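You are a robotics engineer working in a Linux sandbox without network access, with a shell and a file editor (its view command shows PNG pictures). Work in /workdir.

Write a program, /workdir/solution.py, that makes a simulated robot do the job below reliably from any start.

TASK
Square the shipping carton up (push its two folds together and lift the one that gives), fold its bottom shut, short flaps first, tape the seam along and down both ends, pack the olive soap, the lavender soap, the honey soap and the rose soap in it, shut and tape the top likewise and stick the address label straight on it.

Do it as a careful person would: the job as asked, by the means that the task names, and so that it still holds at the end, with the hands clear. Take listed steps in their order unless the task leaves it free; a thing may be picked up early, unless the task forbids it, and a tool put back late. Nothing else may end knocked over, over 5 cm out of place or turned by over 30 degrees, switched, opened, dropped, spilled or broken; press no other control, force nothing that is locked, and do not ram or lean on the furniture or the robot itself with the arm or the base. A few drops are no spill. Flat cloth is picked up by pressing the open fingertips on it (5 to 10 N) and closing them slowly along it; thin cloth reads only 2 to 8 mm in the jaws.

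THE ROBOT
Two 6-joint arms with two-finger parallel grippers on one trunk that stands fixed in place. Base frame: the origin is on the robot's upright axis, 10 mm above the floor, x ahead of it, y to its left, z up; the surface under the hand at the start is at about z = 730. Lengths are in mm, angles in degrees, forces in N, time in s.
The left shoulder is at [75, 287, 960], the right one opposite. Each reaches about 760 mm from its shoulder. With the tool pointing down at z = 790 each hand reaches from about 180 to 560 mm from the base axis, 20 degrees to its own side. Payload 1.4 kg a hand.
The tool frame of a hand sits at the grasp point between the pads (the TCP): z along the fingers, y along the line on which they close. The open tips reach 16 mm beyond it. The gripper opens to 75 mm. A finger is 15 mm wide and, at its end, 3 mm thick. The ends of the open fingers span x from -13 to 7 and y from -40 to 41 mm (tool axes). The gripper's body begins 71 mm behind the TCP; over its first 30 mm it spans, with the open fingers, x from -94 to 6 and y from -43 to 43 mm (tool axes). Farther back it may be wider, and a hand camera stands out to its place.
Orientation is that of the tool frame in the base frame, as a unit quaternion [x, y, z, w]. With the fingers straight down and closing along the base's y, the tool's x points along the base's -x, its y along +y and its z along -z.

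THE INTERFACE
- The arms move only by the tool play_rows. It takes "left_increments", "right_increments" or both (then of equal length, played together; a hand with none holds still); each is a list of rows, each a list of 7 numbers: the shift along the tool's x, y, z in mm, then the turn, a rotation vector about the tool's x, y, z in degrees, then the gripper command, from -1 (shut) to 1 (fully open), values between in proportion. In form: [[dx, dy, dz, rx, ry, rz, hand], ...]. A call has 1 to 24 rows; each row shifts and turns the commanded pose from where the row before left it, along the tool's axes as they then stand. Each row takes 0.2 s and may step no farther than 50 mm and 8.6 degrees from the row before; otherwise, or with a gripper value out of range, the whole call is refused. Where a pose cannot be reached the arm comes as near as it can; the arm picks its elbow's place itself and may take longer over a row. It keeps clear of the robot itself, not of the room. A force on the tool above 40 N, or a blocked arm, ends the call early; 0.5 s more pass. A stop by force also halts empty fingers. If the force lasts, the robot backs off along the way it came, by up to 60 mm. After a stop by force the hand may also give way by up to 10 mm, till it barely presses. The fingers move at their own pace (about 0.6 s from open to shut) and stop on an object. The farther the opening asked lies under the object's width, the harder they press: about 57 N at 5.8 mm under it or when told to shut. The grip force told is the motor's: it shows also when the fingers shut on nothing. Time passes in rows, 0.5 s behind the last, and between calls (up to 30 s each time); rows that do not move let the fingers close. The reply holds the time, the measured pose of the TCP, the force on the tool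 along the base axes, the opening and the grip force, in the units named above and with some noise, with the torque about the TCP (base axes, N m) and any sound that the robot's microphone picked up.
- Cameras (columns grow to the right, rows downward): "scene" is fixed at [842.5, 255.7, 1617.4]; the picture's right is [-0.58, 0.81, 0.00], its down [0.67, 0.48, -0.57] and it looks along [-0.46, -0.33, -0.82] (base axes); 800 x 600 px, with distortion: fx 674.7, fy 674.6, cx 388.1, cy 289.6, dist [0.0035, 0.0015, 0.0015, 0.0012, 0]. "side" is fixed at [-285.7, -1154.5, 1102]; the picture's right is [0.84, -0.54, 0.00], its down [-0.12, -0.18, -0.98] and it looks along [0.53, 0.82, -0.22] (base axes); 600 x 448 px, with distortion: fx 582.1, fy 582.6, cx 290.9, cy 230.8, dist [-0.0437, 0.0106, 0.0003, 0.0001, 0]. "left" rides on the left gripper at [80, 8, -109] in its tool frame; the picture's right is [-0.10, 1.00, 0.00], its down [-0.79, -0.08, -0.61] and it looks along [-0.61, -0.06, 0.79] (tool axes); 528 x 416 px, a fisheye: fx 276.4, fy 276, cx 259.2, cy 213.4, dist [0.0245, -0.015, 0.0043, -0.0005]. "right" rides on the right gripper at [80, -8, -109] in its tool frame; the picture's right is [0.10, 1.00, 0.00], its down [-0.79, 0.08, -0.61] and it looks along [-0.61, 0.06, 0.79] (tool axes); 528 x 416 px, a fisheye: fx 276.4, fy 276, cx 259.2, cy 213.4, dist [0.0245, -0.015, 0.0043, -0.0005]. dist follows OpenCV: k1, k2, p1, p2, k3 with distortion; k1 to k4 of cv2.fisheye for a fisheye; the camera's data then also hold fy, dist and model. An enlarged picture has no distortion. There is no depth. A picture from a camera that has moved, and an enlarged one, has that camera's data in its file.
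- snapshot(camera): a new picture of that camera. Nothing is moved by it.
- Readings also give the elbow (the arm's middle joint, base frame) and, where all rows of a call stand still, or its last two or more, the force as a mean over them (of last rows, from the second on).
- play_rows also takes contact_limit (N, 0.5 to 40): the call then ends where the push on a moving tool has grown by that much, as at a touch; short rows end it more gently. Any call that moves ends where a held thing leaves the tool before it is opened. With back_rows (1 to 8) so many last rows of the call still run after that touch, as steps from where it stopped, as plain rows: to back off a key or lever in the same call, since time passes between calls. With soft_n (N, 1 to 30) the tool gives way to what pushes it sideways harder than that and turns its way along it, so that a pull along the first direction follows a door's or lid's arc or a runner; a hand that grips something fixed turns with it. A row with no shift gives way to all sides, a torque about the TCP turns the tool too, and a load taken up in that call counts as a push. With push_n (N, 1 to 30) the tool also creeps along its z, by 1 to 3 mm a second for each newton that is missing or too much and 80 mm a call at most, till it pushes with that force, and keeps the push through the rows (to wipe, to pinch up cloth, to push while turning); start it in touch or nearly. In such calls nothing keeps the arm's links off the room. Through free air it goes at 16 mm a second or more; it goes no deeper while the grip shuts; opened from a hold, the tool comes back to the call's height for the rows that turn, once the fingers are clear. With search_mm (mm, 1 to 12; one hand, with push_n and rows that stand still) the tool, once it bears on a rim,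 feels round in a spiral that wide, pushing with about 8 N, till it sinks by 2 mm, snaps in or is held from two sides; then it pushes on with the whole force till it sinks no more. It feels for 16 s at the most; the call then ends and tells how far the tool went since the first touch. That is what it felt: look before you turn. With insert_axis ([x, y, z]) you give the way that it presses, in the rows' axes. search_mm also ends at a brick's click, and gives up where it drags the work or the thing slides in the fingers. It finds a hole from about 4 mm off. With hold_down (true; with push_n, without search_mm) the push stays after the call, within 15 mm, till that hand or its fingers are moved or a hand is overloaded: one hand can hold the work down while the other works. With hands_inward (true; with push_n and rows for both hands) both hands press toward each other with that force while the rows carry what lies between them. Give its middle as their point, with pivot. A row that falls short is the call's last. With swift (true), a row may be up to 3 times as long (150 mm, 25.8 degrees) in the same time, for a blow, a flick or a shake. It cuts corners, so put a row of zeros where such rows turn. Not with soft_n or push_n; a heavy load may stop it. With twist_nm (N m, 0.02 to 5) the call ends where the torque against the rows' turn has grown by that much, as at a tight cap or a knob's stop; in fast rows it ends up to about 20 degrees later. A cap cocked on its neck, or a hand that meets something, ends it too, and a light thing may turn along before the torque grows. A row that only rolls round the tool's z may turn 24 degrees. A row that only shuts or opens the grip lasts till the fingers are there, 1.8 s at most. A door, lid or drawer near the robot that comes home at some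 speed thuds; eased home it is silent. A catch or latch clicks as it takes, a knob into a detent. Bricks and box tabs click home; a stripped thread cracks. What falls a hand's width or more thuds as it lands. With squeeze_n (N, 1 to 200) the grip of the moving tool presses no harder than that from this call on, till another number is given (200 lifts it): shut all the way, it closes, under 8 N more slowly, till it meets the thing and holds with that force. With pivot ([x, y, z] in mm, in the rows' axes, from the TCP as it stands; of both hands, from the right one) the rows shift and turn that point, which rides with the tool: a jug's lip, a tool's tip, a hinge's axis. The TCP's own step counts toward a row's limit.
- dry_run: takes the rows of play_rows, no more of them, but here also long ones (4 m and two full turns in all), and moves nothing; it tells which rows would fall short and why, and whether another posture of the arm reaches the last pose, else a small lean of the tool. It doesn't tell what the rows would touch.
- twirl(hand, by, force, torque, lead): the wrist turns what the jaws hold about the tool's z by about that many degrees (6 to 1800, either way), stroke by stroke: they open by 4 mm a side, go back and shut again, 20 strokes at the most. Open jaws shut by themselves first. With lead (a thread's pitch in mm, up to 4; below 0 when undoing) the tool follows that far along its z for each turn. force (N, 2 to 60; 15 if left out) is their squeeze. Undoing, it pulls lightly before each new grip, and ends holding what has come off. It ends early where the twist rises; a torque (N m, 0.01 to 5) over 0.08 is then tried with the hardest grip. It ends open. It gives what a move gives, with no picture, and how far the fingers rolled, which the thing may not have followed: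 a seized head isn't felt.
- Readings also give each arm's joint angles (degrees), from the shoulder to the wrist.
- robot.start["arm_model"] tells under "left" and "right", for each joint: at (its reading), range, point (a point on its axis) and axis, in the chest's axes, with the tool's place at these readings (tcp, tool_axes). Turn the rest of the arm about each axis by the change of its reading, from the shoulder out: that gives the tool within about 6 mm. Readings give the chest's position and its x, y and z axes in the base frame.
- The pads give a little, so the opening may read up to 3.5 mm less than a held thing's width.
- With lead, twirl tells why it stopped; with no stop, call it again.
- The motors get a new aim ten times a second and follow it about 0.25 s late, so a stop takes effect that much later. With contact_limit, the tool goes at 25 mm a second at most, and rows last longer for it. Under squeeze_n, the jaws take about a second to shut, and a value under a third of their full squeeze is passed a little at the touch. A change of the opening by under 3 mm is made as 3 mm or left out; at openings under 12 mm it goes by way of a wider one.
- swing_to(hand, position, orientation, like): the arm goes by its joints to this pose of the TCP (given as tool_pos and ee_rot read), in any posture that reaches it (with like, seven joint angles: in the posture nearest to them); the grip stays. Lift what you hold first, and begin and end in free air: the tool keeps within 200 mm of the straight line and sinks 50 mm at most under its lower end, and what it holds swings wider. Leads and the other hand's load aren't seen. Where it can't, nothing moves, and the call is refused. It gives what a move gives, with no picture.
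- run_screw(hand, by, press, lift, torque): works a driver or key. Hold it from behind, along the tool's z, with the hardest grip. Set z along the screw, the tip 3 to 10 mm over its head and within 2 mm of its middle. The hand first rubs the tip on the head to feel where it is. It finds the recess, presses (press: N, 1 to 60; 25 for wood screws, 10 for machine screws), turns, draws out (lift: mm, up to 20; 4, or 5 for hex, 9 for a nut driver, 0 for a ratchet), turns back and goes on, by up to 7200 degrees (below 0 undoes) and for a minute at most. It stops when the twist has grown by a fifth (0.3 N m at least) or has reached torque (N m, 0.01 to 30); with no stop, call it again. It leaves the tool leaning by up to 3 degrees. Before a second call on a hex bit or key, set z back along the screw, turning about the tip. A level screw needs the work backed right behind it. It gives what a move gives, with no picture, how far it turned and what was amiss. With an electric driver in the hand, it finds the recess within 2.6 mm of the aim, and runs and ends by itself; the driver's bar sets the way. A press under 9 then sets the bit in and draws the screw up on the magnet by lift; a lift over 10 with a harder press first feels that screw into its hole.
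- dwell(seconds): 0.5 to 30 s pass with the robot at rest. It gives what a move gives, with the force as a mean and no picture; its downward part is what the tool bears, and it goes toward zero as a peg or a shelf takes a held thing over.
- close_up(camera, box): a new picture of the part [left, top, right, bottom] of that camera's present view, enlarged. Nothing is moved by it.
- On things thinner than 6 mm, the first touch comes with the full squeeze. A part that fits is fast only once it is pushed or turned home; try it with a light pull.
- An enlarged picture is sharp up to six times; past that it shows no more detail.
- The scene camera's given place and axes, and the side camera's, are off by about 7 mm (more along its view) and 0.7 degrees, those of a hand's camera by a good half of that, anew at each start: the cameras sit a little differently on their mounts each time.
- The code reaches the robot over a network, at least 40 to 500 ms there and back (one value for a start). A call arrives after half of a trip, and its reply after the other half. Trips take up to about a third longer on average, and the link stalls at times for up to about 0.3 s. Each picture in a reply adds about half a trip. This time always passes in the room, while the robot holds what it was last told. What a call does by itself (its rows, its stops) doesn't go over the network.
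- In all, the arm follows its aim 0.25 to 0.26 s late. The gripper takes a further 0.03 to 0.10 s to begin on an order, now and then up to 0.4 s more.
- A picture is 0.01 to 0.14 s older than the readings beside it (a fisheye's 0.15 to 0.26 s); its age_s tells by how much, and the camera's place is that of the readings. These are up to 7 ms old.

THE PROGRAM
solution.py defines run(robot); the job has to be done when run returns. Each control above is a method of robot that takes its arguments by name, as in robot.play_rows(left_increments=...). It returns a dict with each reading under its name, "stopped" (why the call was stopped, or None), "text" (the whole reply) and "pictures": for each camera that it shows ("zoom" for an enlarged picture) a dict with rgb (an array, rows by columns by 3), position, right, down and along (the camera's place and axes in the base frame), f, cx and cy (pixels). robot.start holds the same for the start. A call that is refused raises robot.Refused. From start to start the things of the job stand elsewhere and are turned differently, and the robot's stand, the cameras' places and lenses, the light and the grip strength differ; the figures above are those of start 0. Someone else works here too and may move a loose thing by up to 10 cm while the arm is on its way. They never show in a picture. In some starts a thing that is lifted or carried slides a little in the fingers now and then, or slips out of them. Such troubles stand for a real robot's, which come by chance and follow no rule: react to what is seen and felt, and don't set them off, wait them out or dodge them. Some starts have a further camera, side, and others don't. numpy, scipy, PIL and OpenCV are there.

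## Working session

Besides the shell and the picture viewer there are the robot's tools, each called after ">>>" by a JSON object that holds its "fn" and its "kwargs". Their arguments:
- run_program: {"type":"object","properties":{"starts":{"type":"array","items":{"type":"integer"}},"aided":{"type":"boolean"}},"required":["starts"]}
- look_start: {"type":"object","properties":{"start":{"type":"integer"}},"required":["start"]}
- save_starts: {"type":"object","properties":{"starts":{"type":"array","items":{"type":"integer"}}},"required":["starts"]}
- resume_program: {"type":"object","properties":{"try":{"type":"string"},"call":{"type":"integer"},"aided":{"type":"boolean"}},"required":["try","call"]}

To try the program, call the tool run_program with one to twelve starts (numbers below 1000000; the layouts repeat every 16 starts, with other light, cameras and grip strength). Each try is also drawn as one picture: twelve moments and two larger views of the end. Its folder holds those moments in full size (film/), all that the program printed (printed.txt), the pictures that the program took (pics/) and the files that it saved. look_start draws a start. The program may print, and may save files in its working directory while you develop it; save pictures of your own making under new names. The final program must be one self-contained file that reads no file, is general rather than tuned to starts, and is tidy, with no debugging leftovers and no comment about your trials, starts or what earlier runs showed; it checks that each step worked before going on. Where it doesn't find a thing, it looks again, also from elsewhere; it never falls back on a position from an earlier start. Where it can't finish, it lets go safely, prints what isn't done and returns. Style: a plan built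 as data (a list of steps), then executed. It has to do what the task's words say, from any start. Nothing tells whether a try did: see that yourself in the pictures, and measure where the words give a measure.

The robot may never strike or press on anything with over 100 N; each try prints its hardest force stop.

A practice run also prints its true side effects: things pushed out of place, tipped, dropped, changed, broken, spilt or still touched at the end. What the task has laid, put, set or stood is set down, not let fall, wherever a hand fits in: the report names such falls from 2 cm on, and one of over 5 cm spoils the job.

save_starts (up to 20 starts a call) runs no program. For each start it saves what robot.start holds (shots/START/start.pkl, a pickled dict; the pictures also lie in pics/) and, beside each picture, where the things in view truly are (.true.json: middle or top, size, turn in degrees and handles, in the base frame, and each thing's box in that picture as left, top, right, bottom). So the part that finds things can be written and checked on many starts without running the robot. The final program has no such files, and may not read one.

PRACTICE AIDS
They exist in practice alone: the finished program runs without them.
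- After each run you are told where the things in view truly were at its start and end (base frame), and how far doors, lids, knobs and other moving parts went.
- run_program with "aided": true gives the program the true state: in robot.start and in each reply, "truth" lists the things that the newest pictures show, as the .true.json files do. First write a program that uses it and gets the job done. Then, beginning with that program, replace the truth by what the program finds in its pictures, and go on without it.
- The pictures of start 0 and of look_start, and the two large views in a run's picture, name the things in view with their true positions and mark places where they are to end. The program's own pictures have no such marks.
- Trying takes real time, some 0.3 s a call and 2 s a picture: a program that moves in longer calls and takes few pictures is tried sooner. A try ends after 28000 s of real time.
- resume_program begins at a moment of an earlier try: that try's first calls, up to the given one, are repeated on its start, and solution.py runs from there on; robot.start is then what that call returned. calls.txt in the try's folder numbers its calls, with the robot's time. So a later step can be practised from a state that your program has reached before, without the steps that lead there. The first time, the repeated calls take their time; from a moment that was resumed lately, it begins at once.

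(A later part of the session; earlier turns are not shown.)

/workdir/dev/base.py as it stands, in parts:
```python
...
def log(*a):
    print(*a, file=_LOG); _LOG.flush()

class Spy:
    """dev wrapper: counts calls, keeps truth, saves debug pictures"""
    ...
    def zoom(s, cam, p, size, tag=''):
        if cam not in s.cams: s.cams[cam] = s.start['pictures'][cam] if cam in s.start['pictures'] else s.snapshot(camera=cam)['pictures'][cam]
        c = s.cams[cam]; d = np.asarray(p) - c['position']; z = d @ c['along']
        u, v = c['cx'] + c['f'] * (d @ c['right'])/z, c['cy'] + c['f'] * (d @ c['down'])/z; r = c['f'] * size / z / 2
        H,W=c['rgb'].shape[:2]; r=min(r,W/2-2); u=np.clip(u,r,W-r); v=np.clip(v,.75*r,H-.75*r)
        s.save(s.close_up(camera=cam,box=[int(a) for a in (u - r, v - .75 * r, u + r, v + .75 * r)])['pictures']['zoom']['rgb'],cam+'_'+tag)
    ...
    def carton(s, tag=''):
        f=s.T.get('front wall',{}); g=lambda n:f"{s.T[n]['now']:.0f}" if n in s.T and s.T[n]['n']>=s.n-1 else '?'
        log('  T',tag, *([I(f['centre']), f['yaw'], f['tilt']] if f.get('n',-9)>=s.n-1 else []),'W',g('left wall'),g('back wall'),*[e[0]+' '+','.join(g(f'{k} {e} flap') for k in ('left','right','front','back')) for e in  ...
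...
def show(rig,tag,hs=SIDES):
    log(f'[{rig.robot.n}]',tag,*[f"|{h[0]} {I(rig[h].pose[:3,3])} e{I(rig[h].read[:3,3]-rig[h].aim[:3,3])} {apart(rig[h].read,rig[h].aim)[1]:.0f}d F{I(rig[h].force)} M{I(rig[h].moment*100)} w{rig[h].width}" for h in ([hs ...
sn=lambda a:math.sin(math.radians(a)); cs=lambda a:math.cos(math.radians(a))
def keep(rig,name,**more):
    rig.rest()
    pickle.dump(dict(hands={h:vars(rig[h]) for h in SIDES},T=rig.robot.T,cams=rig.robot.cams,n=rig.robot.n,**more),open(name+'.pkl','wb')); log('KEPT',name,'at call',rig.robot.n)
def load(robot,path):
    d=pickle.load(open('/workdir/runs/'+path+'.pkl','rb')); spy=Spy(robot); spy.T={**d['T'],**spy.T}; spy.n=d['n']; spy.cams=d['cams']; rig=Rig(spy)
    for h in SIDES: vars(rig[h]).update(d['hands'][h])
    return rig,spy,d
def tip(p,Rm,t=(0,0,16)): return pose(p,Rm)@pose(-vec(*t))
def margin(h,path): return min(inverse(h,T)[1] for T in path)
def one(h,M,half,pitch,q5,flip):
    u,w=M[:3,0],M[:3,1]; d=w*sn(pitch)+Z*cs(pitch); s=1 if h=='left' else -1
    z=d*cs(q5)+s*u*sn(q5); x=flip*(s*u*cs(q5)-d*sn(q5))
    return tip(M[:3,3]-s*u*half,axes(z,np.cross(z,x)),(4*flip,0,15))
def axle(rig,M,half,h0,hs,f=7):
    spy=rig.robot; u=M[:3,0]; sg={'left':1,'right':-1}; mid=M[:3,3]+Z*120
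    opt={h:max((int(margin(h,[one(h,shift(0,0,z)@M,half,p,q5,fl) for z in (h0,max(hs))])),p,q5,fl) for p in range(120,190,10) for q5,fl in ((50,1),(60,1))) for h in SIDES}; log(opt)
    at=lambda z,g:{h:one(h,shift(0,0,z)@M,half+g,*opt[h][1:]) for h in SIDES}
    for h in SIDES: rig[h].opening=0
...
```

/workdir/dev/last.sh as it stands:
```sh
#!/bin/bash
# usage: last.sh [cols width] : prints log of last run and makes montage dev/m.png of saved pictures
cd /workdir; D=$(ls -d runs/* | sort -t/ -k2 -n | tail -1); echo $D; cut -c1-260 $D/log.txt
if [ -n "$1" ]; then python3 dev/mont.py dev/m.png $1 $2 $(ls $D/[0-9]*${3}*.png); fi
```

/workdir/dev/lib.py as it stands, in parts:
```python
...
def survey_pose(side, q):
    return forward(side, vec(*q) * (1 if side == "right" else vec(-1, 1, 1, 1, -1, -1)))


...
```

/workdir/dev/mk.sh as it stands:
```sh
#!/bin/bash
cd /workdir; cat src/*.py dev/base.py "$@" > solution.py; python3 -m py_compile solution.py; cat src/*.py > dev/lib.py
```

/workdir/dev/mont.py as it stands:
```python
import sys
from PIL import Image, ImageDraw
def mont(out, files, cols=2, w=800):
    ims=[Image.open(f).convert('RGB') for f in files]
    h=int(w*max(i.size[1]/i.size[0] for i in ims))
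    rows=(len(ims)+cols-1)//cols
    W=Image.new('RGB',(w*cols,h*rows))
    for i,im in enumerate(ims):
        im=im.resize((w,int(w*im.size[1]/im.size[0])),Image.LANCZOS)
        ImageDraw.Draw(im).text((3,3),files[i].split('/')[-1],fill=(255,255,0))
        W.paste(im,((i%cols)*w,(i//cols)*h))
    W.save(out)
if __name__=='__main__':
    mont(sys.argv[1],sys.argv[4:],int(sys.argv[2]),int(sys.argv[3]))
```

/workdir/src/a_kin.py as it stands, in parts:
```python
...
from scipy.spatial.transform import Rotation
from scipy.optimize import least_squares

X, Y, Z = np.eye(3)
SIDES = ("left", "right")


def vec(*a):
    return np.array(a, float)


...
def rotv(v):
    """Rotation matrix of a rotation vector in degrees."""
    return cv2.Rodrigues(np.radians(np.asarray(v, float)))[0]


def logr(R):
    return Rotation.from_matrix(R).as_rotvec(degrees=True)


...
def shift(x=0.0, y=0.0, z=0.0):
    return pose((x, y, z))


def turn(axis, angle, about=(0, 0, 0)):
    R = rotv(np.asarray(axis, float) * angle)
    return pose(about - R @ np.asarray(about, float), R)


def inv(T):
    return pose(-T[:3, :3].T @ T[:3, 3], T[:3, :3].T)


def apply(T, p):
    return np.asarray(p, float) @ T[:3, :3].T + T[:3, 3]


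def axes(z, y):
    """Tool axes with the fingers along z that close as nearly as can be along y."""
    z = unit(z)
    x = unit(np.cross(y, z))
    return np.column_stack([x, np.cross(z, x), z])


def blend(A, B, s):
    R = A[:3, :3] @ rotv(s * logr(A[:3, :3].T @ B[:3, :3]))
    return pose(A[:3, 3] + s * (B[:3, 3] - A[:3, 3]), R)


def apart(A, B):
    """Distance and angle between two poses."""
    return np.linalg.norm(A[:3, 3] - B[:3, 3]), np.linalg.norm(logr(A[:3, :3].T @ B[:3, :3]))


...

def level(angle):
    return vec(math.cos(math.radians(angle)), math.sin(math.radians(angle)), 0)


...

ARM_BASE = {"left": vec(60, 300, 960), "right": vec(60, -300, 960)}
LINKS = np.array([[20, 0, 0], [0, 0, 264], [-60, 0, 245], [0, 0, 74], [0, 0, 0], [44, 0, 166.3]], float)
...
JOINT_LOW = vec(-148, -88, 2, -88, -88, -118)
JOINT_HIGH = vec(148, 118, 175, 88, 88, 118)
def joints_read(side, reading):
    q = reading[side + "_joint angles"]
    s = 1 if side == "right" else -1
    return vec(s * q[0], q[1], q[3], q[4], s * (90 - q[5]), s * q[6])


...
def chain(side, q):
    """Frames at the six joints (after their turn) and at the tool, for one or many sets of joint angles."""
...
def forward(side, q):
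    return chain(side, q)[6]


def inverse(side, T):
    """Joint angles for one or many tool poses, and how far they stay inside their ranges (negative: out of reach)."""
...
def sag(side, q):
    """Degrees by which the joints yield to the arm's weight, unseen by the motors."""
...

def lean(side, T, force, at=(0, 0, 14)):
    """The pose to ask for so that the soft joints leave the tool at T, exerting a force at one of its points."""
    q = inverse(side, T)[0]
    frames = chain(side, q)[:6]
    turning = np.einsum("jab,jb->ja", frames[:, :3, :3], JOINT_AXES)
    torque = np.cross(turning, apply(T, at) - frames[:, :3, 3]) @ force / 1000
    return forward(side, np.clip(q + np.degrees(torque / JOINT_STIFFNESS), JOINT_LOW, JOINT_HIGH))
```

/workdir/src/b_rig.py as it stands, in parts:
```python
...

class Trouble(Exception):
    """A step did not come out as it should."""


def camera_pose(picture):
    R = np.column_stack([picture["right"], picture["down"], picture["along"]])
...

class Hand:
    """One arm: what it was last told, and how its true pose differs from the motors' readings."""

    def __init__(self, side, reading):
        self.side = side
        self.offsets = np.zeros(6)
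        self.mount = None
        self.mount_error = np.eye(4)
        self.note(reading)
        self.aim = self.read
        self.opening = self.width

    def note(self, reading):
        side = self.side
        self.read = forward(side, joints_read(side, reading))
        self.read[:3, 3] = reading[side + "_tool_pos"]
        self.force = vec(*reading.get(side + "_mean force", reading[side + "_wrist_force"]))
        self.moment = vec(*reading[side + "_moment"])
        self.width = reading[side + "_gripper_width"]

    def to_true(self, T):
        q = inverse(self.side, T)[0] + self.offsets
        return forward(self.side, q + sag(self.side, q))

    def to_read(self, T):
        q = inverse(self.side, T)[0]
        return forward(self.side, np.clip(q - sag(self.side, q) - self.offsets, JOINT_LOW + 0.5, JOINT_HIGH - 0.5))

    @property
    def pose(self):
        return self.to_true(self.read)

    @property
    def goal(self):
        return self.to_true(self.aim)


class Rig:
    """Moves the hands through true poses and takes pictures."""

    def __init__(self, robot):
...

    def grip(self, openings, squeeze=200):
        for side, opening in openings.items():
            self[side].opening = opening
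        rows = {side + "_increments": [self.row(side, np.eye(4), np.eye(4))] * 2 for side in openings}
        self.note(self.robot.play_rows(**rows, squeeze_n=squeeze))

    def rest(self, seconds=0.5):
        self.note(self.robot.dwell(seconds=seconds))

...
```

View /workdir/dev/m.png

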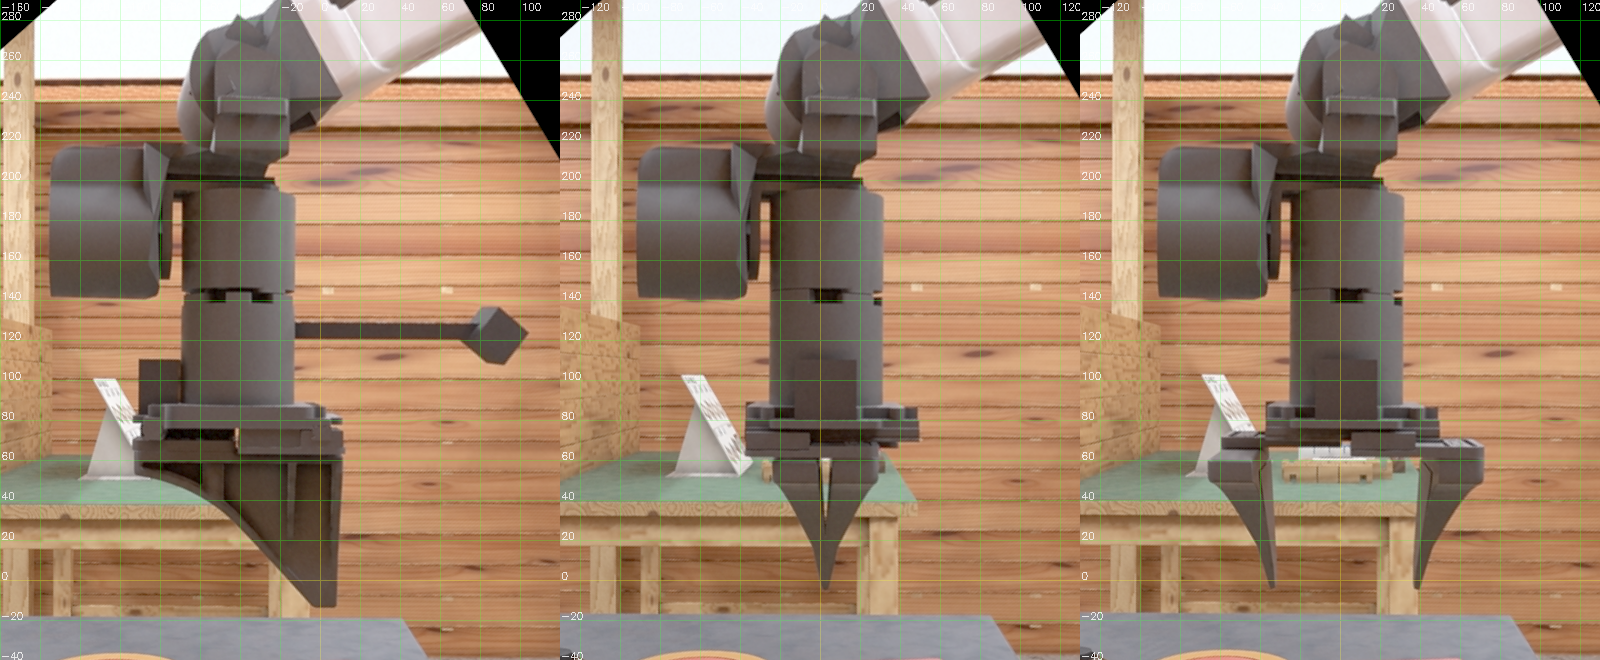

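```bash
cd /workdir && python3 - <<'EOF'
s=open('src/b_rig.py').read()
i=s.index('class Hand:')
head=s[:i]
open('src/b_rig.py','w').write(head+'''class Hand:
    """One arm: what it was last told, and how its true pose differs from the motors' readings."""

    def __init__(self, side, reading):
        self.side = side
        self.offsets = np.zeros(6)
        self.mount = None
        self.mount_error = np.eye(4)
        self.note(reading)
        self.aim = self.read
        self.pressing_at = None
        self.opening = self.width
        self.load = NO_LOAD

    def note(self, reading):
        side = self.side
        self.joints = joints_read(side, reading)
        self.read = forward(side, self.joints)
        self.read[:3, 3] = reading[side + "_tool_pos"]
        self.force = vec(*reading.get(side + "_mean force", reading[side + "_wrist_force"]))
        self.moment = vec(*reading[side + "_moment"])
        self.width = reading[side + "_gripper_width"]

    def to_true(self, T):
        q = inverse(self.side, T)[0] + self.offsets
        return forward(self.side, q + sag(self.side, q))

    def to_read(self, T):
        q = inverse(self.side, T)[0]
        return forward(self.side, np.clip(q - sag(self.side, q) - self.offsets, JOINT_LOW + 0.5, JOINT_HIGH - 0.5))

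    @property
    def pose(self):
        return self.to_true(self.read)

    @property
    def goal(self):
        return self.to_true(self.aim) if self.pressing_at is None else self.pressing_at


class Rig:
    """Moves the hands through true poses, round what is known to stand on the table, and takes pictures."""

    def __init__(self, robot):
        self.robot = robot
        self.hands = {side: Hand(side, robot.start) for side in SIDES}
        self.reply = robot.start
        self.table = 740.0
        self.things = {}

    def __getitem__(self, side):
        return self.hands[side]

    def note(self, reply):
        self.reply = reply
        for hand in self.hands.values():
            hand.note(reply)

    def solids(self, *without):
        return [BEAM] + [solid for name, own in self.things.items() if name not in without for solid in own]

    def room(self, side, *without, more=()):
        """What one hand has to keep clear of: the table, the things on it and the other arm."""
        other = self[OTHER[side]]
        return Room(self.table, self.solids(*without) + list(more), bulk(other.side, other.joints, other.load))

    def move(self, paths, speed=150.0, spin=40.0, push=None, **options):
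        """Take each hand through its poses (mm and degrees a second), exerting the forces in push on the way.

        Tells why it stopped early, if so."""
        paths = {side: np.reshape(path, (-1, 4, 4)) for side, path in paths.items()}
        for side, path in paths.items():
            self[side].pressing_at = None
            if push and side in push:
                self[side].pressing_at = path[-1]
                forces, at = push[side]
                paths[side] = [lean(side, T, F, at) for T, F in zip(path, np.broadcast_to(forces, (len(path), 3)))]
        aims = {side: [self[side].aim] for side in paths}
        for k in range(max(map(len, paths.values()))):
            legs = {side: (aims[side][-1], self[side].to_read(path[min(k, len(path) - 1)]))
                    for side, path in paths.items()}
            spans = np.array([apart(*leg) for leg in legs.values()])
            n = max(1, math.ceil((spans / (0.2 * min(speed, 240), 0.2 * min(spin, 42))).max()))
            for side, leg in legs.items():
                aims[side] += [blend(*leg, (i + 1) / n) for i in range(n)]
        for first in range(0, len(aims[side]) - 1, 24):
            parts = {side: aims[side][first:first + 25] for side in paths}
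            rows = {side + "_increments": [self.row(side, A, B) for A, B in zip(part, part[1:])]
                    for side, part in parts.items()}
            self.note(self.robot.play_rows(**rows, **options))
            stopped = self.reply["stopped"]
            for side, part in parts.items():
                hand = self[side]
                if not stopped:
                    hand.aim = part[-1]
                else:
                    hand.aim = self.nearest(part, hand.read) if "contact_limit" in options else hand.read
                    hand.pressing_at = None
            if stopped:
                return stopped
        return None

    def row(self, side, A, B):
        step = inv(A) @ B
        grip = np.clip(self[side].opening / 37.5 - 1, -1, 1)
        return [float(v) for v in (*step[:3, 3], *logr(step[:3, :3]), grip)]

    @staticmethod
    def nearest(part, T):
        between = [blend(A, B, s) for A, B in zip(part, part[1:]) for s in np.linspace(0, 1, 12)]
        return min(between, key=lambda A: sum(apart(A, T)))

    def swing(self, goals, **options):
        """Go through the poses by the joints."""
        stages = {side: inverse(side, np.array([self[side].goal, *np.reshape(T, (-1, 4, 4))]))[0]
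                  for side, T in goals.items()}
        paths = {side: [] for side in goals}
        for k in range(min(map(len, stages.values())) - 1):
            n, worst = 1, 1.0
            while worst >= 1:
                n = math.ceil(n * worst)
                legs = {side: forward(side, np.linspace(q[k], q[k + 1], n + 1)) for side, q in stages.items()}
                worst = max((vec(*apart(A, B)) / (45, 8)).max() for leg in legs.values() for A, B in zip(leg, leg[1:]))
            for side, leg in legs.items():
                paths[side] += list(leg[1:])
        return self.move(paths, **{"speed": 240, "spin": 42, **options})

    def travel(self, side, T, *without, **options):
        """Go to a pose by a way that is clear."""
        hand = self[side]
        way = self.room(side, *without).route(side, hand.goal, T, max(hand.opening, hand.width), hand.load)
        return self.swing({side: way}, **options)

    def ease_off(self, *sides):
        self.move({side: self[side].goal for side in sides}, speed=80)

'''+s[s.index('    def grip(self'):])
open('src/ab_room.py','w').write('''

# ---------------------------------------------------------------- keeping clear

class Trouble(Exception):
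    """A step did not come out as it should."""


def block(place, low, high):
    """A solid box, given by two opposite corners in the axes of a pose."""
    low, high = vec(*low), vec(*high)
    return inv(place @ pose((low + high) / 2)), np.abs(high - low) / 2


BEAM = block(np.eye(4), (-100, -440, 700), (140, 440, 895))
NO_LOAD = np.zeros((0, 4))
FINGER = np.array([(6, 3, 16), (-6, 3, 16), (6, 6, 0), (-19, 6, 0), (6, 12, -16), (-14, 12, -16), (-34, 12, -16),
                   (7, 20, -33), (-20, 20, -33), (-52, 20, -33), (8, 28, -50), (-18, 28, -50), (-44, 28, -50),
                   (-72, 26, -44), (-94, 28, -52)], float)  # x, thickness, z
PALM = np.array([(x, y, z, 0) for x in (-94, -68, -42, -16, 9) for y in (-43, 43) for z in (-68, -87)]
                + [(-44, 0, z, 30) for z in (-105, -135, -170)] + [(x, 0, -123, 9) for x in (5, 25, 45, 65)]
                + [(-78, 0, -90, 18), (-5, 0, -75, 14), (86, 0, -121, 22)], float)  # balls: x, y, z, radius
ARM = [(1, (0, 0, 90, 40)), (1, (0, 0, 180, 40)), (2, (0, 0, 0, 55)), (2, (-60, 0, 40, 40)), (2, (-60, 0, 95, 35)),
       (2, (-60, 0, 145, 35)), (2, (-60, 0, 195, 35)), (3, (0, 30, 0, 38)), (3, (0, -30, 0, 38)),
       (3, (-62, 0, 74, 40)), (3, (-62, 0, 50, 38))]  # joint, ball
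FIST = np.array([(0, 0, 0, 25), (-20, 0, -35, 42), (-20, 0, -70, 50), (-65, 0, -70, 50), (-44, 0, -120, 35),
                 (-44, 0, -165, 35), (35, 0, -123, 15), (86, 0, -121, 22)], float)


def placed(side, q, own):
    """Centres and radii of the arm's balls and of those that ride with the tool, at one or many postures."""
    frames = chain(side, q)
    tool = np.einsum("...ab,nb->...na", frames[6][..., :3, :3], own[:, :3]) + frames[6][..., None, :3, 3]
    arm = np.stack([frames[j][..., :3, :3] @ ball[:3] + frames[j][..., :3, 3] for j, ball in ARM], axis=-2)
    return np.concatenate([tool, arm], axis=-2), np.r_[own[:, 3], [ball[3] for _, ball in ARM]]


def bulk(side, q, load=NO_LOAD):
    return placed(side, q, np.vstack([FIST, load]))


def distance(points, solids):
    """How far points lie outside the nearest of the solids (negative: inside)."""
    least = np.full(np.shape(points)[:-1], 999.0)
    for inside, half in solids:
        d = np.abs(apply(inside, points)) - half
        least = np.minimum(least, np.linalg.norm(np.maximum(d, 0), axis=-1) + np.minimum(d.max(-1), 0))
    return least


class Room:
    """The obstacles round one arm."""

    def __init__(self, table, solids, other=None):
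        self.table, self.solids, self.other = table, solids, other

    def clearance(self, side, q, opening=0.0, load=NO_LOAD):
        fingers = [(x, s * (opening / 2 + y), z, 0) for x, t, z in FINGER for y in (0, t) for s in (-1, 1)]
        points, radii = placed(side, q, np.vstack([fingers, PALM, load]))
        least = (distance(points, self.solids) - radii).min(-1)
        # The table's height is known better than the rest, and the fingertips may touch it.
        least = np.minimum(least, 3 * (points[..., 16:, 2] - radii[16:] - self.table).min(-1))
        if self.other is not None:
            points, radii = bulk(side, q, load)
            gaps = np.linalg.norm(points[..., None, :] - self.other[0], axis=-1) - self.other[1] - radii[:, None]
            least = np.minimum(least, gaps.min((-1, -2)))
        return least

    def ease(self, side, paths, opening=0.0, load=NO_LOAD):
        """A mark for each path, from its least clearance and joint margin; one over zero can be gone."""
        q, margin = inverse(side, np.asarray(paths))
        marks = 1.5 * margin.min(-1)
        fit = marks > 0
        if fit.any():
            both = np.stack([marks[fit], self.clearance(side, q[fit], opening, load).min(-1)])
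            marks[fit] = np.minimum(both, 25).min(0) + 0.02 * np.minimum(both, 50).sum(0)
        return marks

    def choose(self, side, paths, what, opening=0.0, load=NO_LOAD, dislike=0.0):
        """The easiest of some paths."""
        marks = self.ease(side, paths, opening, load)
        if marks.max() < 1:
            raise Trouble(f"the {side} hand has no clear way to {what}")
        return np.asarray(paths)[np.where(marks < 1, -999, marks - dislike).argmax()]

    def route(self, side, start, end, opening, load):
        """Poses to go through by the joints, from one pose to another."""
        ends = [start, end]
        near = [shift(0, 0, up) @ T @ shift(0, 0, -back) for T in ends for up, back in
                ((0, 60), (0, 130), (70, 0), (150, 0), (240, 0), (100, 80))]
        q, margin = inverse(side, np.array(ends + near))
        high = [(a, *rest) for a in (q[0, 0], q[1, 0], 0) for rest in ((-5, 85, 55, 0, 0), (-25, 115, 45, 0, 0))]
        raised = [np.clip(a - lift, JOINT_LOW + 5, JOINT_HIGH - 5) for a in q[:2]
                  for lift in (vec(0, 15, 0, 0, 0, 0), vec(0, 35, 0, 0, 0, 0))]
        nodes = np.vstack([q[:2], q[2:][margin[2:] > 5], high, raised])
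        wanted = min(25, self.clearance(side, q[:2], opening, load).min() - 1)
        costs = np.abs((nodes[:, None] - nodes) * (1.5, 1.5, 1, 1, 1, 1)).max(-1) + 8
        least = np.full(costs.shape, np.nan)
        while True:
            before = dijkstra(costs, indices=0, return_predecessors=True)[1]
            way = [1]
            while way[0] != 0:
                way.insert(0, before[way[0]])
            untried = [(a, b) for a, b in zip(way, way[1:]) if np.isnan(least[a, b])]
            if not untried:
                break
            for a, b in untried:
                steps = np.linspace(nodes[a], nodes[b], int(costs[a, b] / 2))
                least[a, b] = self.clearance(side, steps, opening, load).min()
                costs[a, b] += 20 * max(0, wanted - least[a, b]) + 1000 * (least[a, b] < min(wanted, 2) - 3)
        if least[way[:-1], way[1:]].min() < min(wanted, 2) - 3:
            raise Trouble(f"the {side} hand finds no clear way")
        return forward(side, nodes[way[1:]])
''')
s=open('src/b_rig.py').read().replace('''class Trouble(Exception):
    """A step did not come out as it should."""


''','')
open('src/b_rig.py','w').write(s)
s=open('src/a_kin.py').read().replace("from scipy.optimize import least_squares\n","from scipy.optimize import least_squares\nfrom scipy.sparse.csgraph import dijkstra\n").replace('SIDES = ("left", "right")\n','SIDES = ("left", "right")\nOTHER = {"left": "right", "right": "left"}\n')
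s=s.replace('''def level(angle):''','''def sn(angle):
    return math.sin(math.radians(angle))


def cs(angle):
    return math.cos(math.radians(angle))


def level(angle):''').replace('''    return vec(math.cos(math.radians(angle)), math.sin(math.radians(angle)), 0)''','''    return vec(cs(angle), sn(angle), 0)''').replace('''ARM_BASE =''','''TIP = (0, 0, 16)


def touching(p, R, own=TIP):
    """The tool pose with these axes that has one of the tool's own points at p."""
    return pose(p - R @ vec(*own), R)


ARM_BASE =''',1).replace("def lean(side, T, force, at=(0, 0, 14)):","def lean(side, T, force, at):")
open('src/a_kin.py','w').write(s)
s=open('dev/base.py').read()
s=s[:s.index('sn=lambda')]+'''def keep(rig,name,**more):
    rig.rest()
    pickle.dump(dict(hands={h:vars(rig[h]) for h in SIDES},table=rig.table,things=rig.things,T=rig.robot.T,cams=rig.robot.cams,n=rig.robot.n,**more),open(name+'.pkl','wb')); log('KEPT',name,'at call',rig.robot.n)
def load(robot,path):
    d=pickle.load(open('/workdir/runs/'+path+'.pkl','rb')); spy=Spy(robot); spy.T={**d['T'],**spy.T}; spy.n=d['n']; spy.cams=d['cams']; rig=Rig(spy)
    for h in SIDES: vars(rig[h]).update(d['hands'][h])
    rig.table=d.get('table',733); rig.things=d.get('things',{})
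    return rig,spy,d
tip=touching
def true_things(rig):
    for n,t in rig.robot.T.items():
        if 'soap' in n or 'feeder' in n:
            s=vec(*t['size'])/2; rig.things[n]=[block(pose(t['centre'],rotv(Z*t['yaw'])),-s,s)]
def box_frame(spy,zt=733):
    f=spy.T['front wall']; c=(vec(*spy.T['left wall']['centre'])+spy.T['right wall']['centre'])/2
    return pose((c[0],c[1],zt),rotv(Z*f['yaw']))
'''
open('dev/base.py','w').write(s)
EOF
sed -i 's#cat src/\*.py#cat $(LC_ALL=C ls src/*.py)#g' dev/mk.sh
cat > src/f_flaps.py <<'EOF'


# ---------------------------------------------------------------- the standing carton and its flaps
# Its frame lies on the table under its middle, x along the seam. Flaps 0 to 3 stand at +x, +y, -x and -y.

def flap_frame(box, k, rim):
    """The middle of a flap's crease, x inward and z up; rim is the height of the long flaps' creases."""
    return box @ turn(Z, 180 + 90 * k) @ (shift(-75, 0, rim) if k % 2 else shift(-110, 0, rim - 4))


def carton_solids(box, rim, angles):
    return [block(box, (-114, -79, 0), (114, 79, rim))] + [
        block(flap_frame(box, k, rim) @ turn(Y, angle), (-6, -half, 0), (2, half, 75))
        for k, (angle, half) in enumerate(zip(angles, (72, 107) * 2))]


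def pinch_paths(flap, places=(0,), tilts=(0, 15, -15, 30, -30)):
    """Ways down onto the top edge of an upright flap, to take it by its faces."""
    return [[touching(apply(flap, (-2, y, 75)), axes(-Z, s * flap[:3, 0]) @ rotv(Y * tilt), (-6, 0, depth))
             for depth in (45, -10)] for tilt in tilts for s in (1, -1) for y in places]


def fold_paths(flap, end, places=(0,), sways=(0,), tilts=(25, 35, 15), reach=58):
    """Ways for the shut fingertips to fold an upright flap inward to an angle."""
    paths = []
    for tilt in tilts:
        z = flap[:3, 0] * sn(tilt) - Z * cs(tilt)
        for sway in sways:
            R = rotv(flap[:3, 0] * sway) @ axes(z, np.cross(flap[:3, 0], z))
            for y in places:
                arc = [touching(apply(flap @ turn(Y, a), (-7, y, reach)), R) for a in np.linspace(-15, end, 13)]
                paths.append([shift(0, 0, 45) @ arc[0]] + arc)
    return paths
EOF
cat > dev/exp.py <<'EOF'

def pinch(rig,h,P):
    rig[h].opening=40; rig.travel(h,P[0]); rig.move({h:P[1]},speed=80); rig.grip({h:0})
def unpinch(rig,h):
    rig.grip({h:30}); rig.move({h:rig[h].goal@shift(0,0,-50)})
def fold(rig,h,P):
    rig[h].opening=0; rig.travel(h,P[0]); rig.move({h:P[1:8]},speed=60); see(rig,'half',h); rig.move({h:P[8:]},speed=60)
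def see(rig,t,h=SIDES): rig.rest(); show(rig,t,h); rig.robot.zoom('scene',(400,-90,910),450); rig.robot.carton()
def ready(rig,h): rig.travel(h,survey_pose(h,(0,-10,110,65,0,0)))
def run(robot):
    rig,spy,d=load(robot,'017_start7/up'); L,R=rig['left'],rig['right']; true_things(rig)
    B=pose((393,-60,733),rotv(Z*-84)); H=166.5; A=[0,0,0,0]
    def upd(): rig.things['carton']=carton_solids(B,H,A)
    ch=lambda h,P,o=0:rig.room(h,'carton').choose(h,P,'x',o,dislike=np.linspace(0,3,len(P)))
    upd(); rig.move({'left':shift(-30,30,40)@L.pose})
    pinch(rig,'left',ch('left',pinch_paths(flap_frame(B,2,H))))
    fold(rig,'right',ch('right',fold_paths(flap_frame(B,0,H),114))); see(rig,'f1')
    rig.move({'right':shift(0,-30,130)@R.goal}); A[0]=90; upd()
    B2=pose((430,-110,733),rotv(Z*-180))
    P=ch('right',[p+[shift(0,0,3*(s<1))@blend(B,B2,s)@inv(B)@p[1] for s in np.linspace(0,1,10)] for p in pinch_paths(flap_frame(B,1,H),(30,60,0))])
    pinch(rig,'right',P); unpinch(rig,'left'); see(rig,'swap')
    fold(rig,'left',ch('left',fold_paths(flap_frame(B,2,H),114))); see(rig,'f2')
    rig.move({'left':shift(0,30,130)@L.goal}); A[2]=90; upd(); ready(rig,'left')
    rig.move({'right':P[2:]},speed=80); B=B2; upd(); see(rig,'yaw')
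    keep(rig,'short')
    fold(rig,'left',ch('left',fold_paths(flap_frame(B,3,H),92))); T=L.goal
    rig.move({'left':T},push={'left':(-Z*8,TIP)},speed=30); see(rig,'l1'); A[3]=90; upd()
    keep(rig,'long')
EOF
dev/mk.sh dev/exp.py
```

```text
(no output)
```

>>> {"fn": "resume_program", "kwargs": {"try": "017_start7", "call": 204, "aided": true}}

```text
start 7: the program crashed; ended at 337 s after 13 calls; force stops 0; side effects: so carton left bottom is still touched; picture: runs/022_start7/film.png
truly, at the start (base frame, mm): shipping carton middle [412.0, -76.0, 735.0], turned -89.0 degrees; olive soap middle [323.0, 152.0, 750.0], turned 177.0 degrees; shipping carton inside top [372.0, -76.0, 812.0], turned -89.0 degrees; lavender soap middle [348.0, 287.0, 750.0], turned -26.0 degrees; honey soap middle [444.0, 115.0, 750.0], turned -3.0 degrees; rose soap middle [493.0, 283.0, 750.0], turned -161.0 degrees; address label middle [551.0, 151.0, 808.0], turned -89.0 degrees; shipping carton left bottom flap middle [331.0, -42.0, 742.0], turned to 0.0 degrees (shut 90.0, open 0.0); shipping carton front bottom flap middle [328.0, -77.0, 735.0], turned to 0.0 degrees (shut 90.0, open 0.0); shipping carton left wall middle [411.0, -41.0, 742.0], turned to 2.0 degrees (shut 90.0, open 0.0); shipping carton back bottom flap middle [330.0, -227.0, 744.0], turned to 0.0 degrees (shut 90.0, open 0.0); shipping carton left top flap middle [491.0, -39.0, 742.0], turned to 0.0 degrees (shut 90.0, open 0.0); label feeder middle [589.0, 152.0, 771.0], turned -89.0 degrees; shipping carton back wall middle [414.0, -226.0, 744.0], turned to 178.0 degrees (shut 90.0, open 0.0); shipping carton front top flap middle [496.0, -74.0, 735.0], turned to 0.0 degrees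 (shut 90.0, open 0.0); shipping carton right bottom flap middle [335.0, -262.0, 738.0], turned to -0.0 degrees (shut 90.0, open 0.0)
truly, at the end (base frame, mm): shipping carton middle [337.0, -27.0, 855.0], turned -57.0 degrees; olive soap middle [323.0, 152.0, 750.0], turned 177.0 degrees; shipping carton inside top [402.0, 15.0, 894.0], turned -57.0 degrees; lavender soap middle [348.0, 287.0, 750.0], turned -26.0 degrees; honey soap middle [444.0, 117.0, 750.0], turned -4.0 degrees; address label middle [551.0, 151.0, 808.0], turned -89.0 degrees; shipping carton left bottom flap middle [354.0, 74.0, 935.0], turned to 4.1 degrees (shut 90.0, open 0.0); shipping carton left wall middle [353.0, 77.0, 855.0], turned to 63.5 degrees (shut 90.0, open 0.0); shipping carton right bottom flap middle [473.0, -107.0, 935.0], turned to 6.7 degrees (shut 90.0, open 0.0); shipping carton front bottom flap middle [337.0, -27.0, 939.0], turned to -1.4 degrees (shut 90.0, open 0.0); shipping carton back bottom flap middle [490.0, -7.0, 939.0], turned to -1.4 degrees (shut 90.0, open 0.0); shipping carton back wall middle [489.0, -8.0, 855.0], turned to 116.5 degrees (shut 90.0, open 0.0); shipping carton right wall middle [474.0, -112.0, 855.0], turned to 63.5 degrees (shut 90.0, open 0.0); shipping carton left top flap middle [353.0, 76.0, 775.0], turned to 1.2 degrees (shut 90.0, open 0.0); shipping carton front top flap middle [336.0, -28.0, 771.0], turned to -2.1 degrees (shut 90.0, open 0.0); shipping carton back top flap middle [491.0, -7.0, 771.0], turned to -2.8 degrees (shut 90.0, open 0.0)
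truly, parts that move: shipping carton left bottom flap turns from 90 (shut) to 0 (open) degrees: 0 at the start, -0.6 to 4.4 on the way, 4.1 at the end; shipping carton front bottom flap turns from 90 (shut) to 0 (open) degrees: 0 at the start, -9.8 to 0 on the way, -1.4 at the end; shipping carton left wall turns from 90 (shut) to 0 (open) degrees: 2 at the start, 2 to 92.4 on the way, 63.5 at the end; shipping carton back bottom flap turns from 90 (shut) to 0 (open) degrees: 0 at the start, -8.4 to 0.7 on the way, -1.4 at the end; shipping carton left top flap turns from 90 (shut) to 0 (open) degrees: 0 at the start, 0 to 1.2 on the way, 1.2 at the end; shipping carton back wall turns from 90 (shut) to 0 (open) degrees: 178 at the start, 87.6 to 178 on the way, 116.5 at the end; shipping carton front top flap turns from 90 (shut) to 0 (open) degrees: 0 at the start, -13 to 0.2 on the way, -2.1 at the end; shipping carton right bottom flap turns from 90 (shut) to 0 (open) degrees: -0 at the start, -0 to 19.3 on the way, 6.7 at the end
Traceback (most recent call last):
  File "solution.py", line 807, in run
    P=ch('right',[p+[shift(0,0,3*(s<1))@blend(B,B2,s)@inv(B)@p[1] for s in np.linspace(0,1,10)] for p in pinch_paths(flap_frame(B,1,H),(30,60,0))])
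  File "solution.py", line 801, in <lambda>
    ch=lambda h,P,o=0:rig.room(h,'carton').choose(h,P,'x',o,dislike=np.linspace(0,3,len(P)))
                      ~~~~~~~~~~~~~~~~~~~~~~~~~~~^^^^^^^^^^^^^^^^^^^^^^^^^^^^^^^^^^^^^^^^^^^
  File "solution.py", line 275, in choose
    raise Trouble(f"the {side} hand has no clear way to {what}")
<run_path>.Trouble: the right hand has no clear way to x
```

```bash
cd /workdir && dev/last.sh 4 380
```

```text
runs/022_start7
[211] half |r 405,-143,951 e4,-6,-2 3d F3,-4,4 M10,8,-2 w0.0
  T  336,-42,858 -59.0 91 W 65 115 b 3,16,-0,-5 t 1,0,0,?
[215] f1 |l 380,69,958 e-2,17,0 5d F1,4,1 M17,-36,-22 w2.5 |r 420,-119,906 e21,2,15 6d F2,-8,29 M27,75,2 w0.0
  T  351,-15,853 -50.0 89 W 57 123 b 4,18,-10,-8 t 1,0,-13,?
```

View /workdir/dev/m.png

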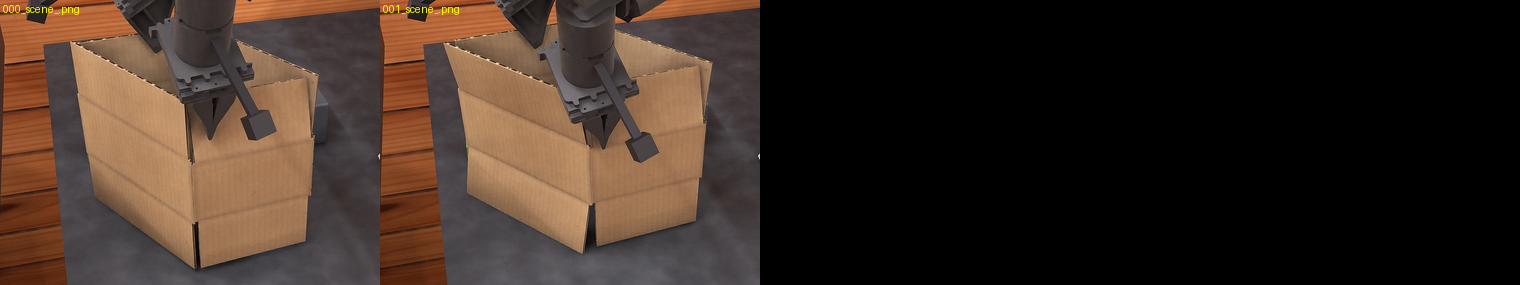

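```bash
cd /workdir && cat >> src/f_flaps.py <<'EOF'


def corner_paths(flap, end, toward, tilts=(25, 35, 15), reach=60):
    """Ways to fold a short flap by a push right beside one long flap, so that the carton is not sheared."""
    s = np.sign(flap[:3, 1] @ toward)
    paths = []
    for tilt in tilts:
        z = flap[:3, 0] * sn(tilt) - Z * cs(tilt)
        R = axes(z, np.cross(z, toward)) @ rotv(Y * 6)
        arc = [touching(apply(flap @ turn(Y, a), (-7, s * np.interp(a, (40, 90), (57, 50)), reach)), R)
               for a in np.linspace(-15, end, 13)]
        paths.append([shift(0, 0, 45) @ arc[0]] + arc)
    return paths
EOF
python3 - <<'EOF'
s=open('dev/exp.py').read()
i=s.index("    pinch(rig,'left',ch('left',pinch_paths(flap_frame(B,2,H))))")
s=s[:i]+'''    N=flap_frame(B,3,H); toward=-N[:3,0]
    for k,h in ((0,'right'),(2,'left')):
        o=OTHER[h]; F=flap_frame(B,k,H); s=np.sign(N[:3,1]@F[:3,0])
        if k: unpinch(rig,h); ready(rig,h)
        pinch(rig,o,ch(o,pinch_paths(N,(s*70,))))
        fold(rig,h,ch(h,corner_paths(F,114,toward))); see(rig,'f1')
        rig.move({h:pose(Z*130-F[:3,0]*30)@rig[h].goal}); A[k]=90; upd()
    ready(rig,'left'); unpinch(rig,'right'); see(rig,'free')
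    keep(rig,'short')
'''
open('dev/exp.py','w').write(s)
EOF
dev/mk.sh dev/exp.py
```

```text
(no output)
```

>>> {"fn": "resume_program", "kwargs": {"try": "017_start7", "call": 204, "aided": true}}

```text
start 7: the program crashed; ended at 322 s after 4 calls; force stops 0; side effects: none; picture: runs/023_start7/film.png
truly, at the start (base frame, mm): shipping carton middle [412.0, -76.0, 735.0], turned -89.0 degrees; olive soap middle [323.0, 152.0, 750.0], turned 177.0 degrees; shipping carton inside top [372.0, -76.0, 812.0], turned -89.0 degrees; lavender soap middle [348.0, 287.0, 750.0], turned -26.0 degrees; honey soap middle [444.0, 115.0, 750.0], turned -3.0 degrees; rose soap middle [493.0, 283.0, 750.0], turned -161.0 degrees; address label middle [551.0, 151.0, 808.0], turned -89.0 degrees; shipping carton left bottom flap middle [331.0, -42.0, 742.0], turned to 0.0 degrees (shut 90.0, open 0.0); shipping carton front bottom flap middle [328.0, -77.0, 735.0], turned to 0.0 degrees (shut 90.0, open 0.0); shipping carton left wall middle [411.0, -41.0, 742.0], turned to 2.0 degrees (shut 90.0, open 0.0); shipping carton back bottom flap middle [330.0, -227.0, 744.0], turned to 0.0 degrees (shut 90.0, open 0.0); shipping carton left top flap middle [491.0, -39.0, 742.0], turned to 0.0 degrees (shut 90.0, open 0.0); label feeder middle [589.0, 152.0, 771.0], turned -89.0 degrees; shipping carton back wall middle [414.0, -226.0, 744.0], turned to 178.0 degrees (shut 90.0, open 0.0); shipping carton front top flap middle [496.0, -74.0, 735.0], turned to 0.0 degrees (shut 90.0, open 0.0); shipping carton right bottom flap middle [335.0, -262.0, 738.0], turned to -0.0 degrees (shut 90.0, open 0.0)
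truly, at the end (base frame, mm): shipping carton middle [302.0, -72.0, 855.0], turned -76.0 degrees; olive soap middle [323.0, 152.0, 750.0], turned 177.0 degrees; shipping carton inside top [377.0, -54.0, 894.0], turned -76.0 degrees; lavender soap middle [348.0, 287.0, 750.0], turned -26.0 degrees; honey soap middle [444.0, 115.0, 750.0], turned -3.0 degrees; address label middle [551.0, 151.0, 808.0], turned -89.0 degrees; shipping carton left bottom flap middle [351.0, 53.0, 935.0], turned to 0.0 degrees (shut 90.0, open 0.0); shipping carton front bottom flap middle [302.0, -72.0, 939.0], turned to -0.4 degrees (shut 90.0, open 0.0); shipping carton left wall middle [351.0, 53.0, 855.0], turned to 88.7 degrees (shut 90.0, open 0.0); shipping carton right bottom flap middle [403.0, -165.0, 935.0], turned to -0.0 degrees (shut 90.0, open 0.0); shipping carton back bottom flap middle [452.0, -39.0, 939.0], turned to 0.7 degrees (shut 90.0, open 0.0); shipping carton right wall middle [403.0, -165.0, 855.0], turned to 88.7 degrees (shut 90.0, open 0.0); shipping carton back wall middle [452.0, -39.0, 855.0], turned to 91.3 degrees (shut 90.0, open 0.0); shipping carton left top flap middle [351.0, 52.0, 775.0], turned to 1.2 degrees (shut 90.0, open 0.0); shipping carton front top flap middle [302.0, -72.0, 771.0], turned to 0.2 degrees (shut 90.0, open 0.0); shipping carton back top flap middle [452.0, -39.0, 771.0], turned to 0.6 degrees (shut 90.0, open 0.0)
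truly, parts that move: shipping carton left bottom flap turns from 90 (shut) to 0 (open) degrees: 0 at the start, 0 to 0 on the way, 0 at the end; shipping carton front bottom flap turns from 90 (shut) to 0 (open) degrees: 0 at the start, -0.4 to 0 on the way, -0.4 at the end; shipping carton left wall turns from 90 (shut) to 0 (open) degrees: 2 at the start, 2 to 92.4 on the way, 88.7 at the end; shipping carton back bottom flap turns from 90 (shut) to 0 (open) degrees: 0 at the start, 0 to 0.7 on the way, 0.7 at the end; shipping carton left top flap turns from 90 (shut) to 0 (open) degrees: 0 at the start, 0 to 1.2 on the way, 1.2 at the end; shipping carton back wall turns from 90 (shut) to 0 (open) degrees: 178 at the start, 87.6 to 178 on the way, 91.3 at the end; shipping carton front top flap turns from 90 (shut) to 0 (open) degrees: 0 at the start, 0 to 0.2 on the way, 0.2 at the end; shipping carton right bottom flap turns from 90 (shut) to 0 (open) degrees: -0 at the start, -0 to -0 on the way, -0 at the end
Traceback (most recent call last):
  File "solution.py", line 821, in run
    fold(rig,h,ch(h,corner_paths(F,114,toward))); see(rig,'f1')
               ~~^^^^^^^^^^^^^^^^^^^^^^^^^^^^^^
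  File "solution.py", line 814, in <lambda>
    ch=lambda h,P,o=0:rig.room(h,'carton').choose(h,P,'x',o,dislike=np.linspace(0,3,len(P)))
                      ~~~~~~~~~~~~~~~~~~~~~~~~~~~^^^^^^^^^^^^^^^^^^^^^^^^^^^^^^^^^^^^^^^^^^^
  File "solution.py", line 275, in choose
    raise Trouble(f"the {side} hand has no clear way to {what}")
<run_path>.Trouble: the right hand has no clear way to x
```

```bash
cd /workdir && dev/last.sh 5 300
```

```text
runs/023_start7ls: cannot access 'runs/023_start7/[0-9]**.png': No such file or directory
Traceback (most recent call last):
  File "/workdir/dev/mont.py", line 14, in <module>
    mont(sys.argv[1],sys.argv[4:],int(sys.argv[2]),int(sys.argv[3]))
    ~~~~^^^^^^^^^^^^^^^^^^^^^^^^^^^^^^^^^^^^^^^^^^^^^^^^^^^^^^^^^^^^
  File "/workdir/dev/mont.py", line 5, in mont
    h=int(w*max(i.size[1]/i.size[0] for i in ims))
            ~~~^^^^^^^^^^^^^^^^^^^^^^^^^^^^^^^^^^
ValueError: max() iterable argument is empty
```

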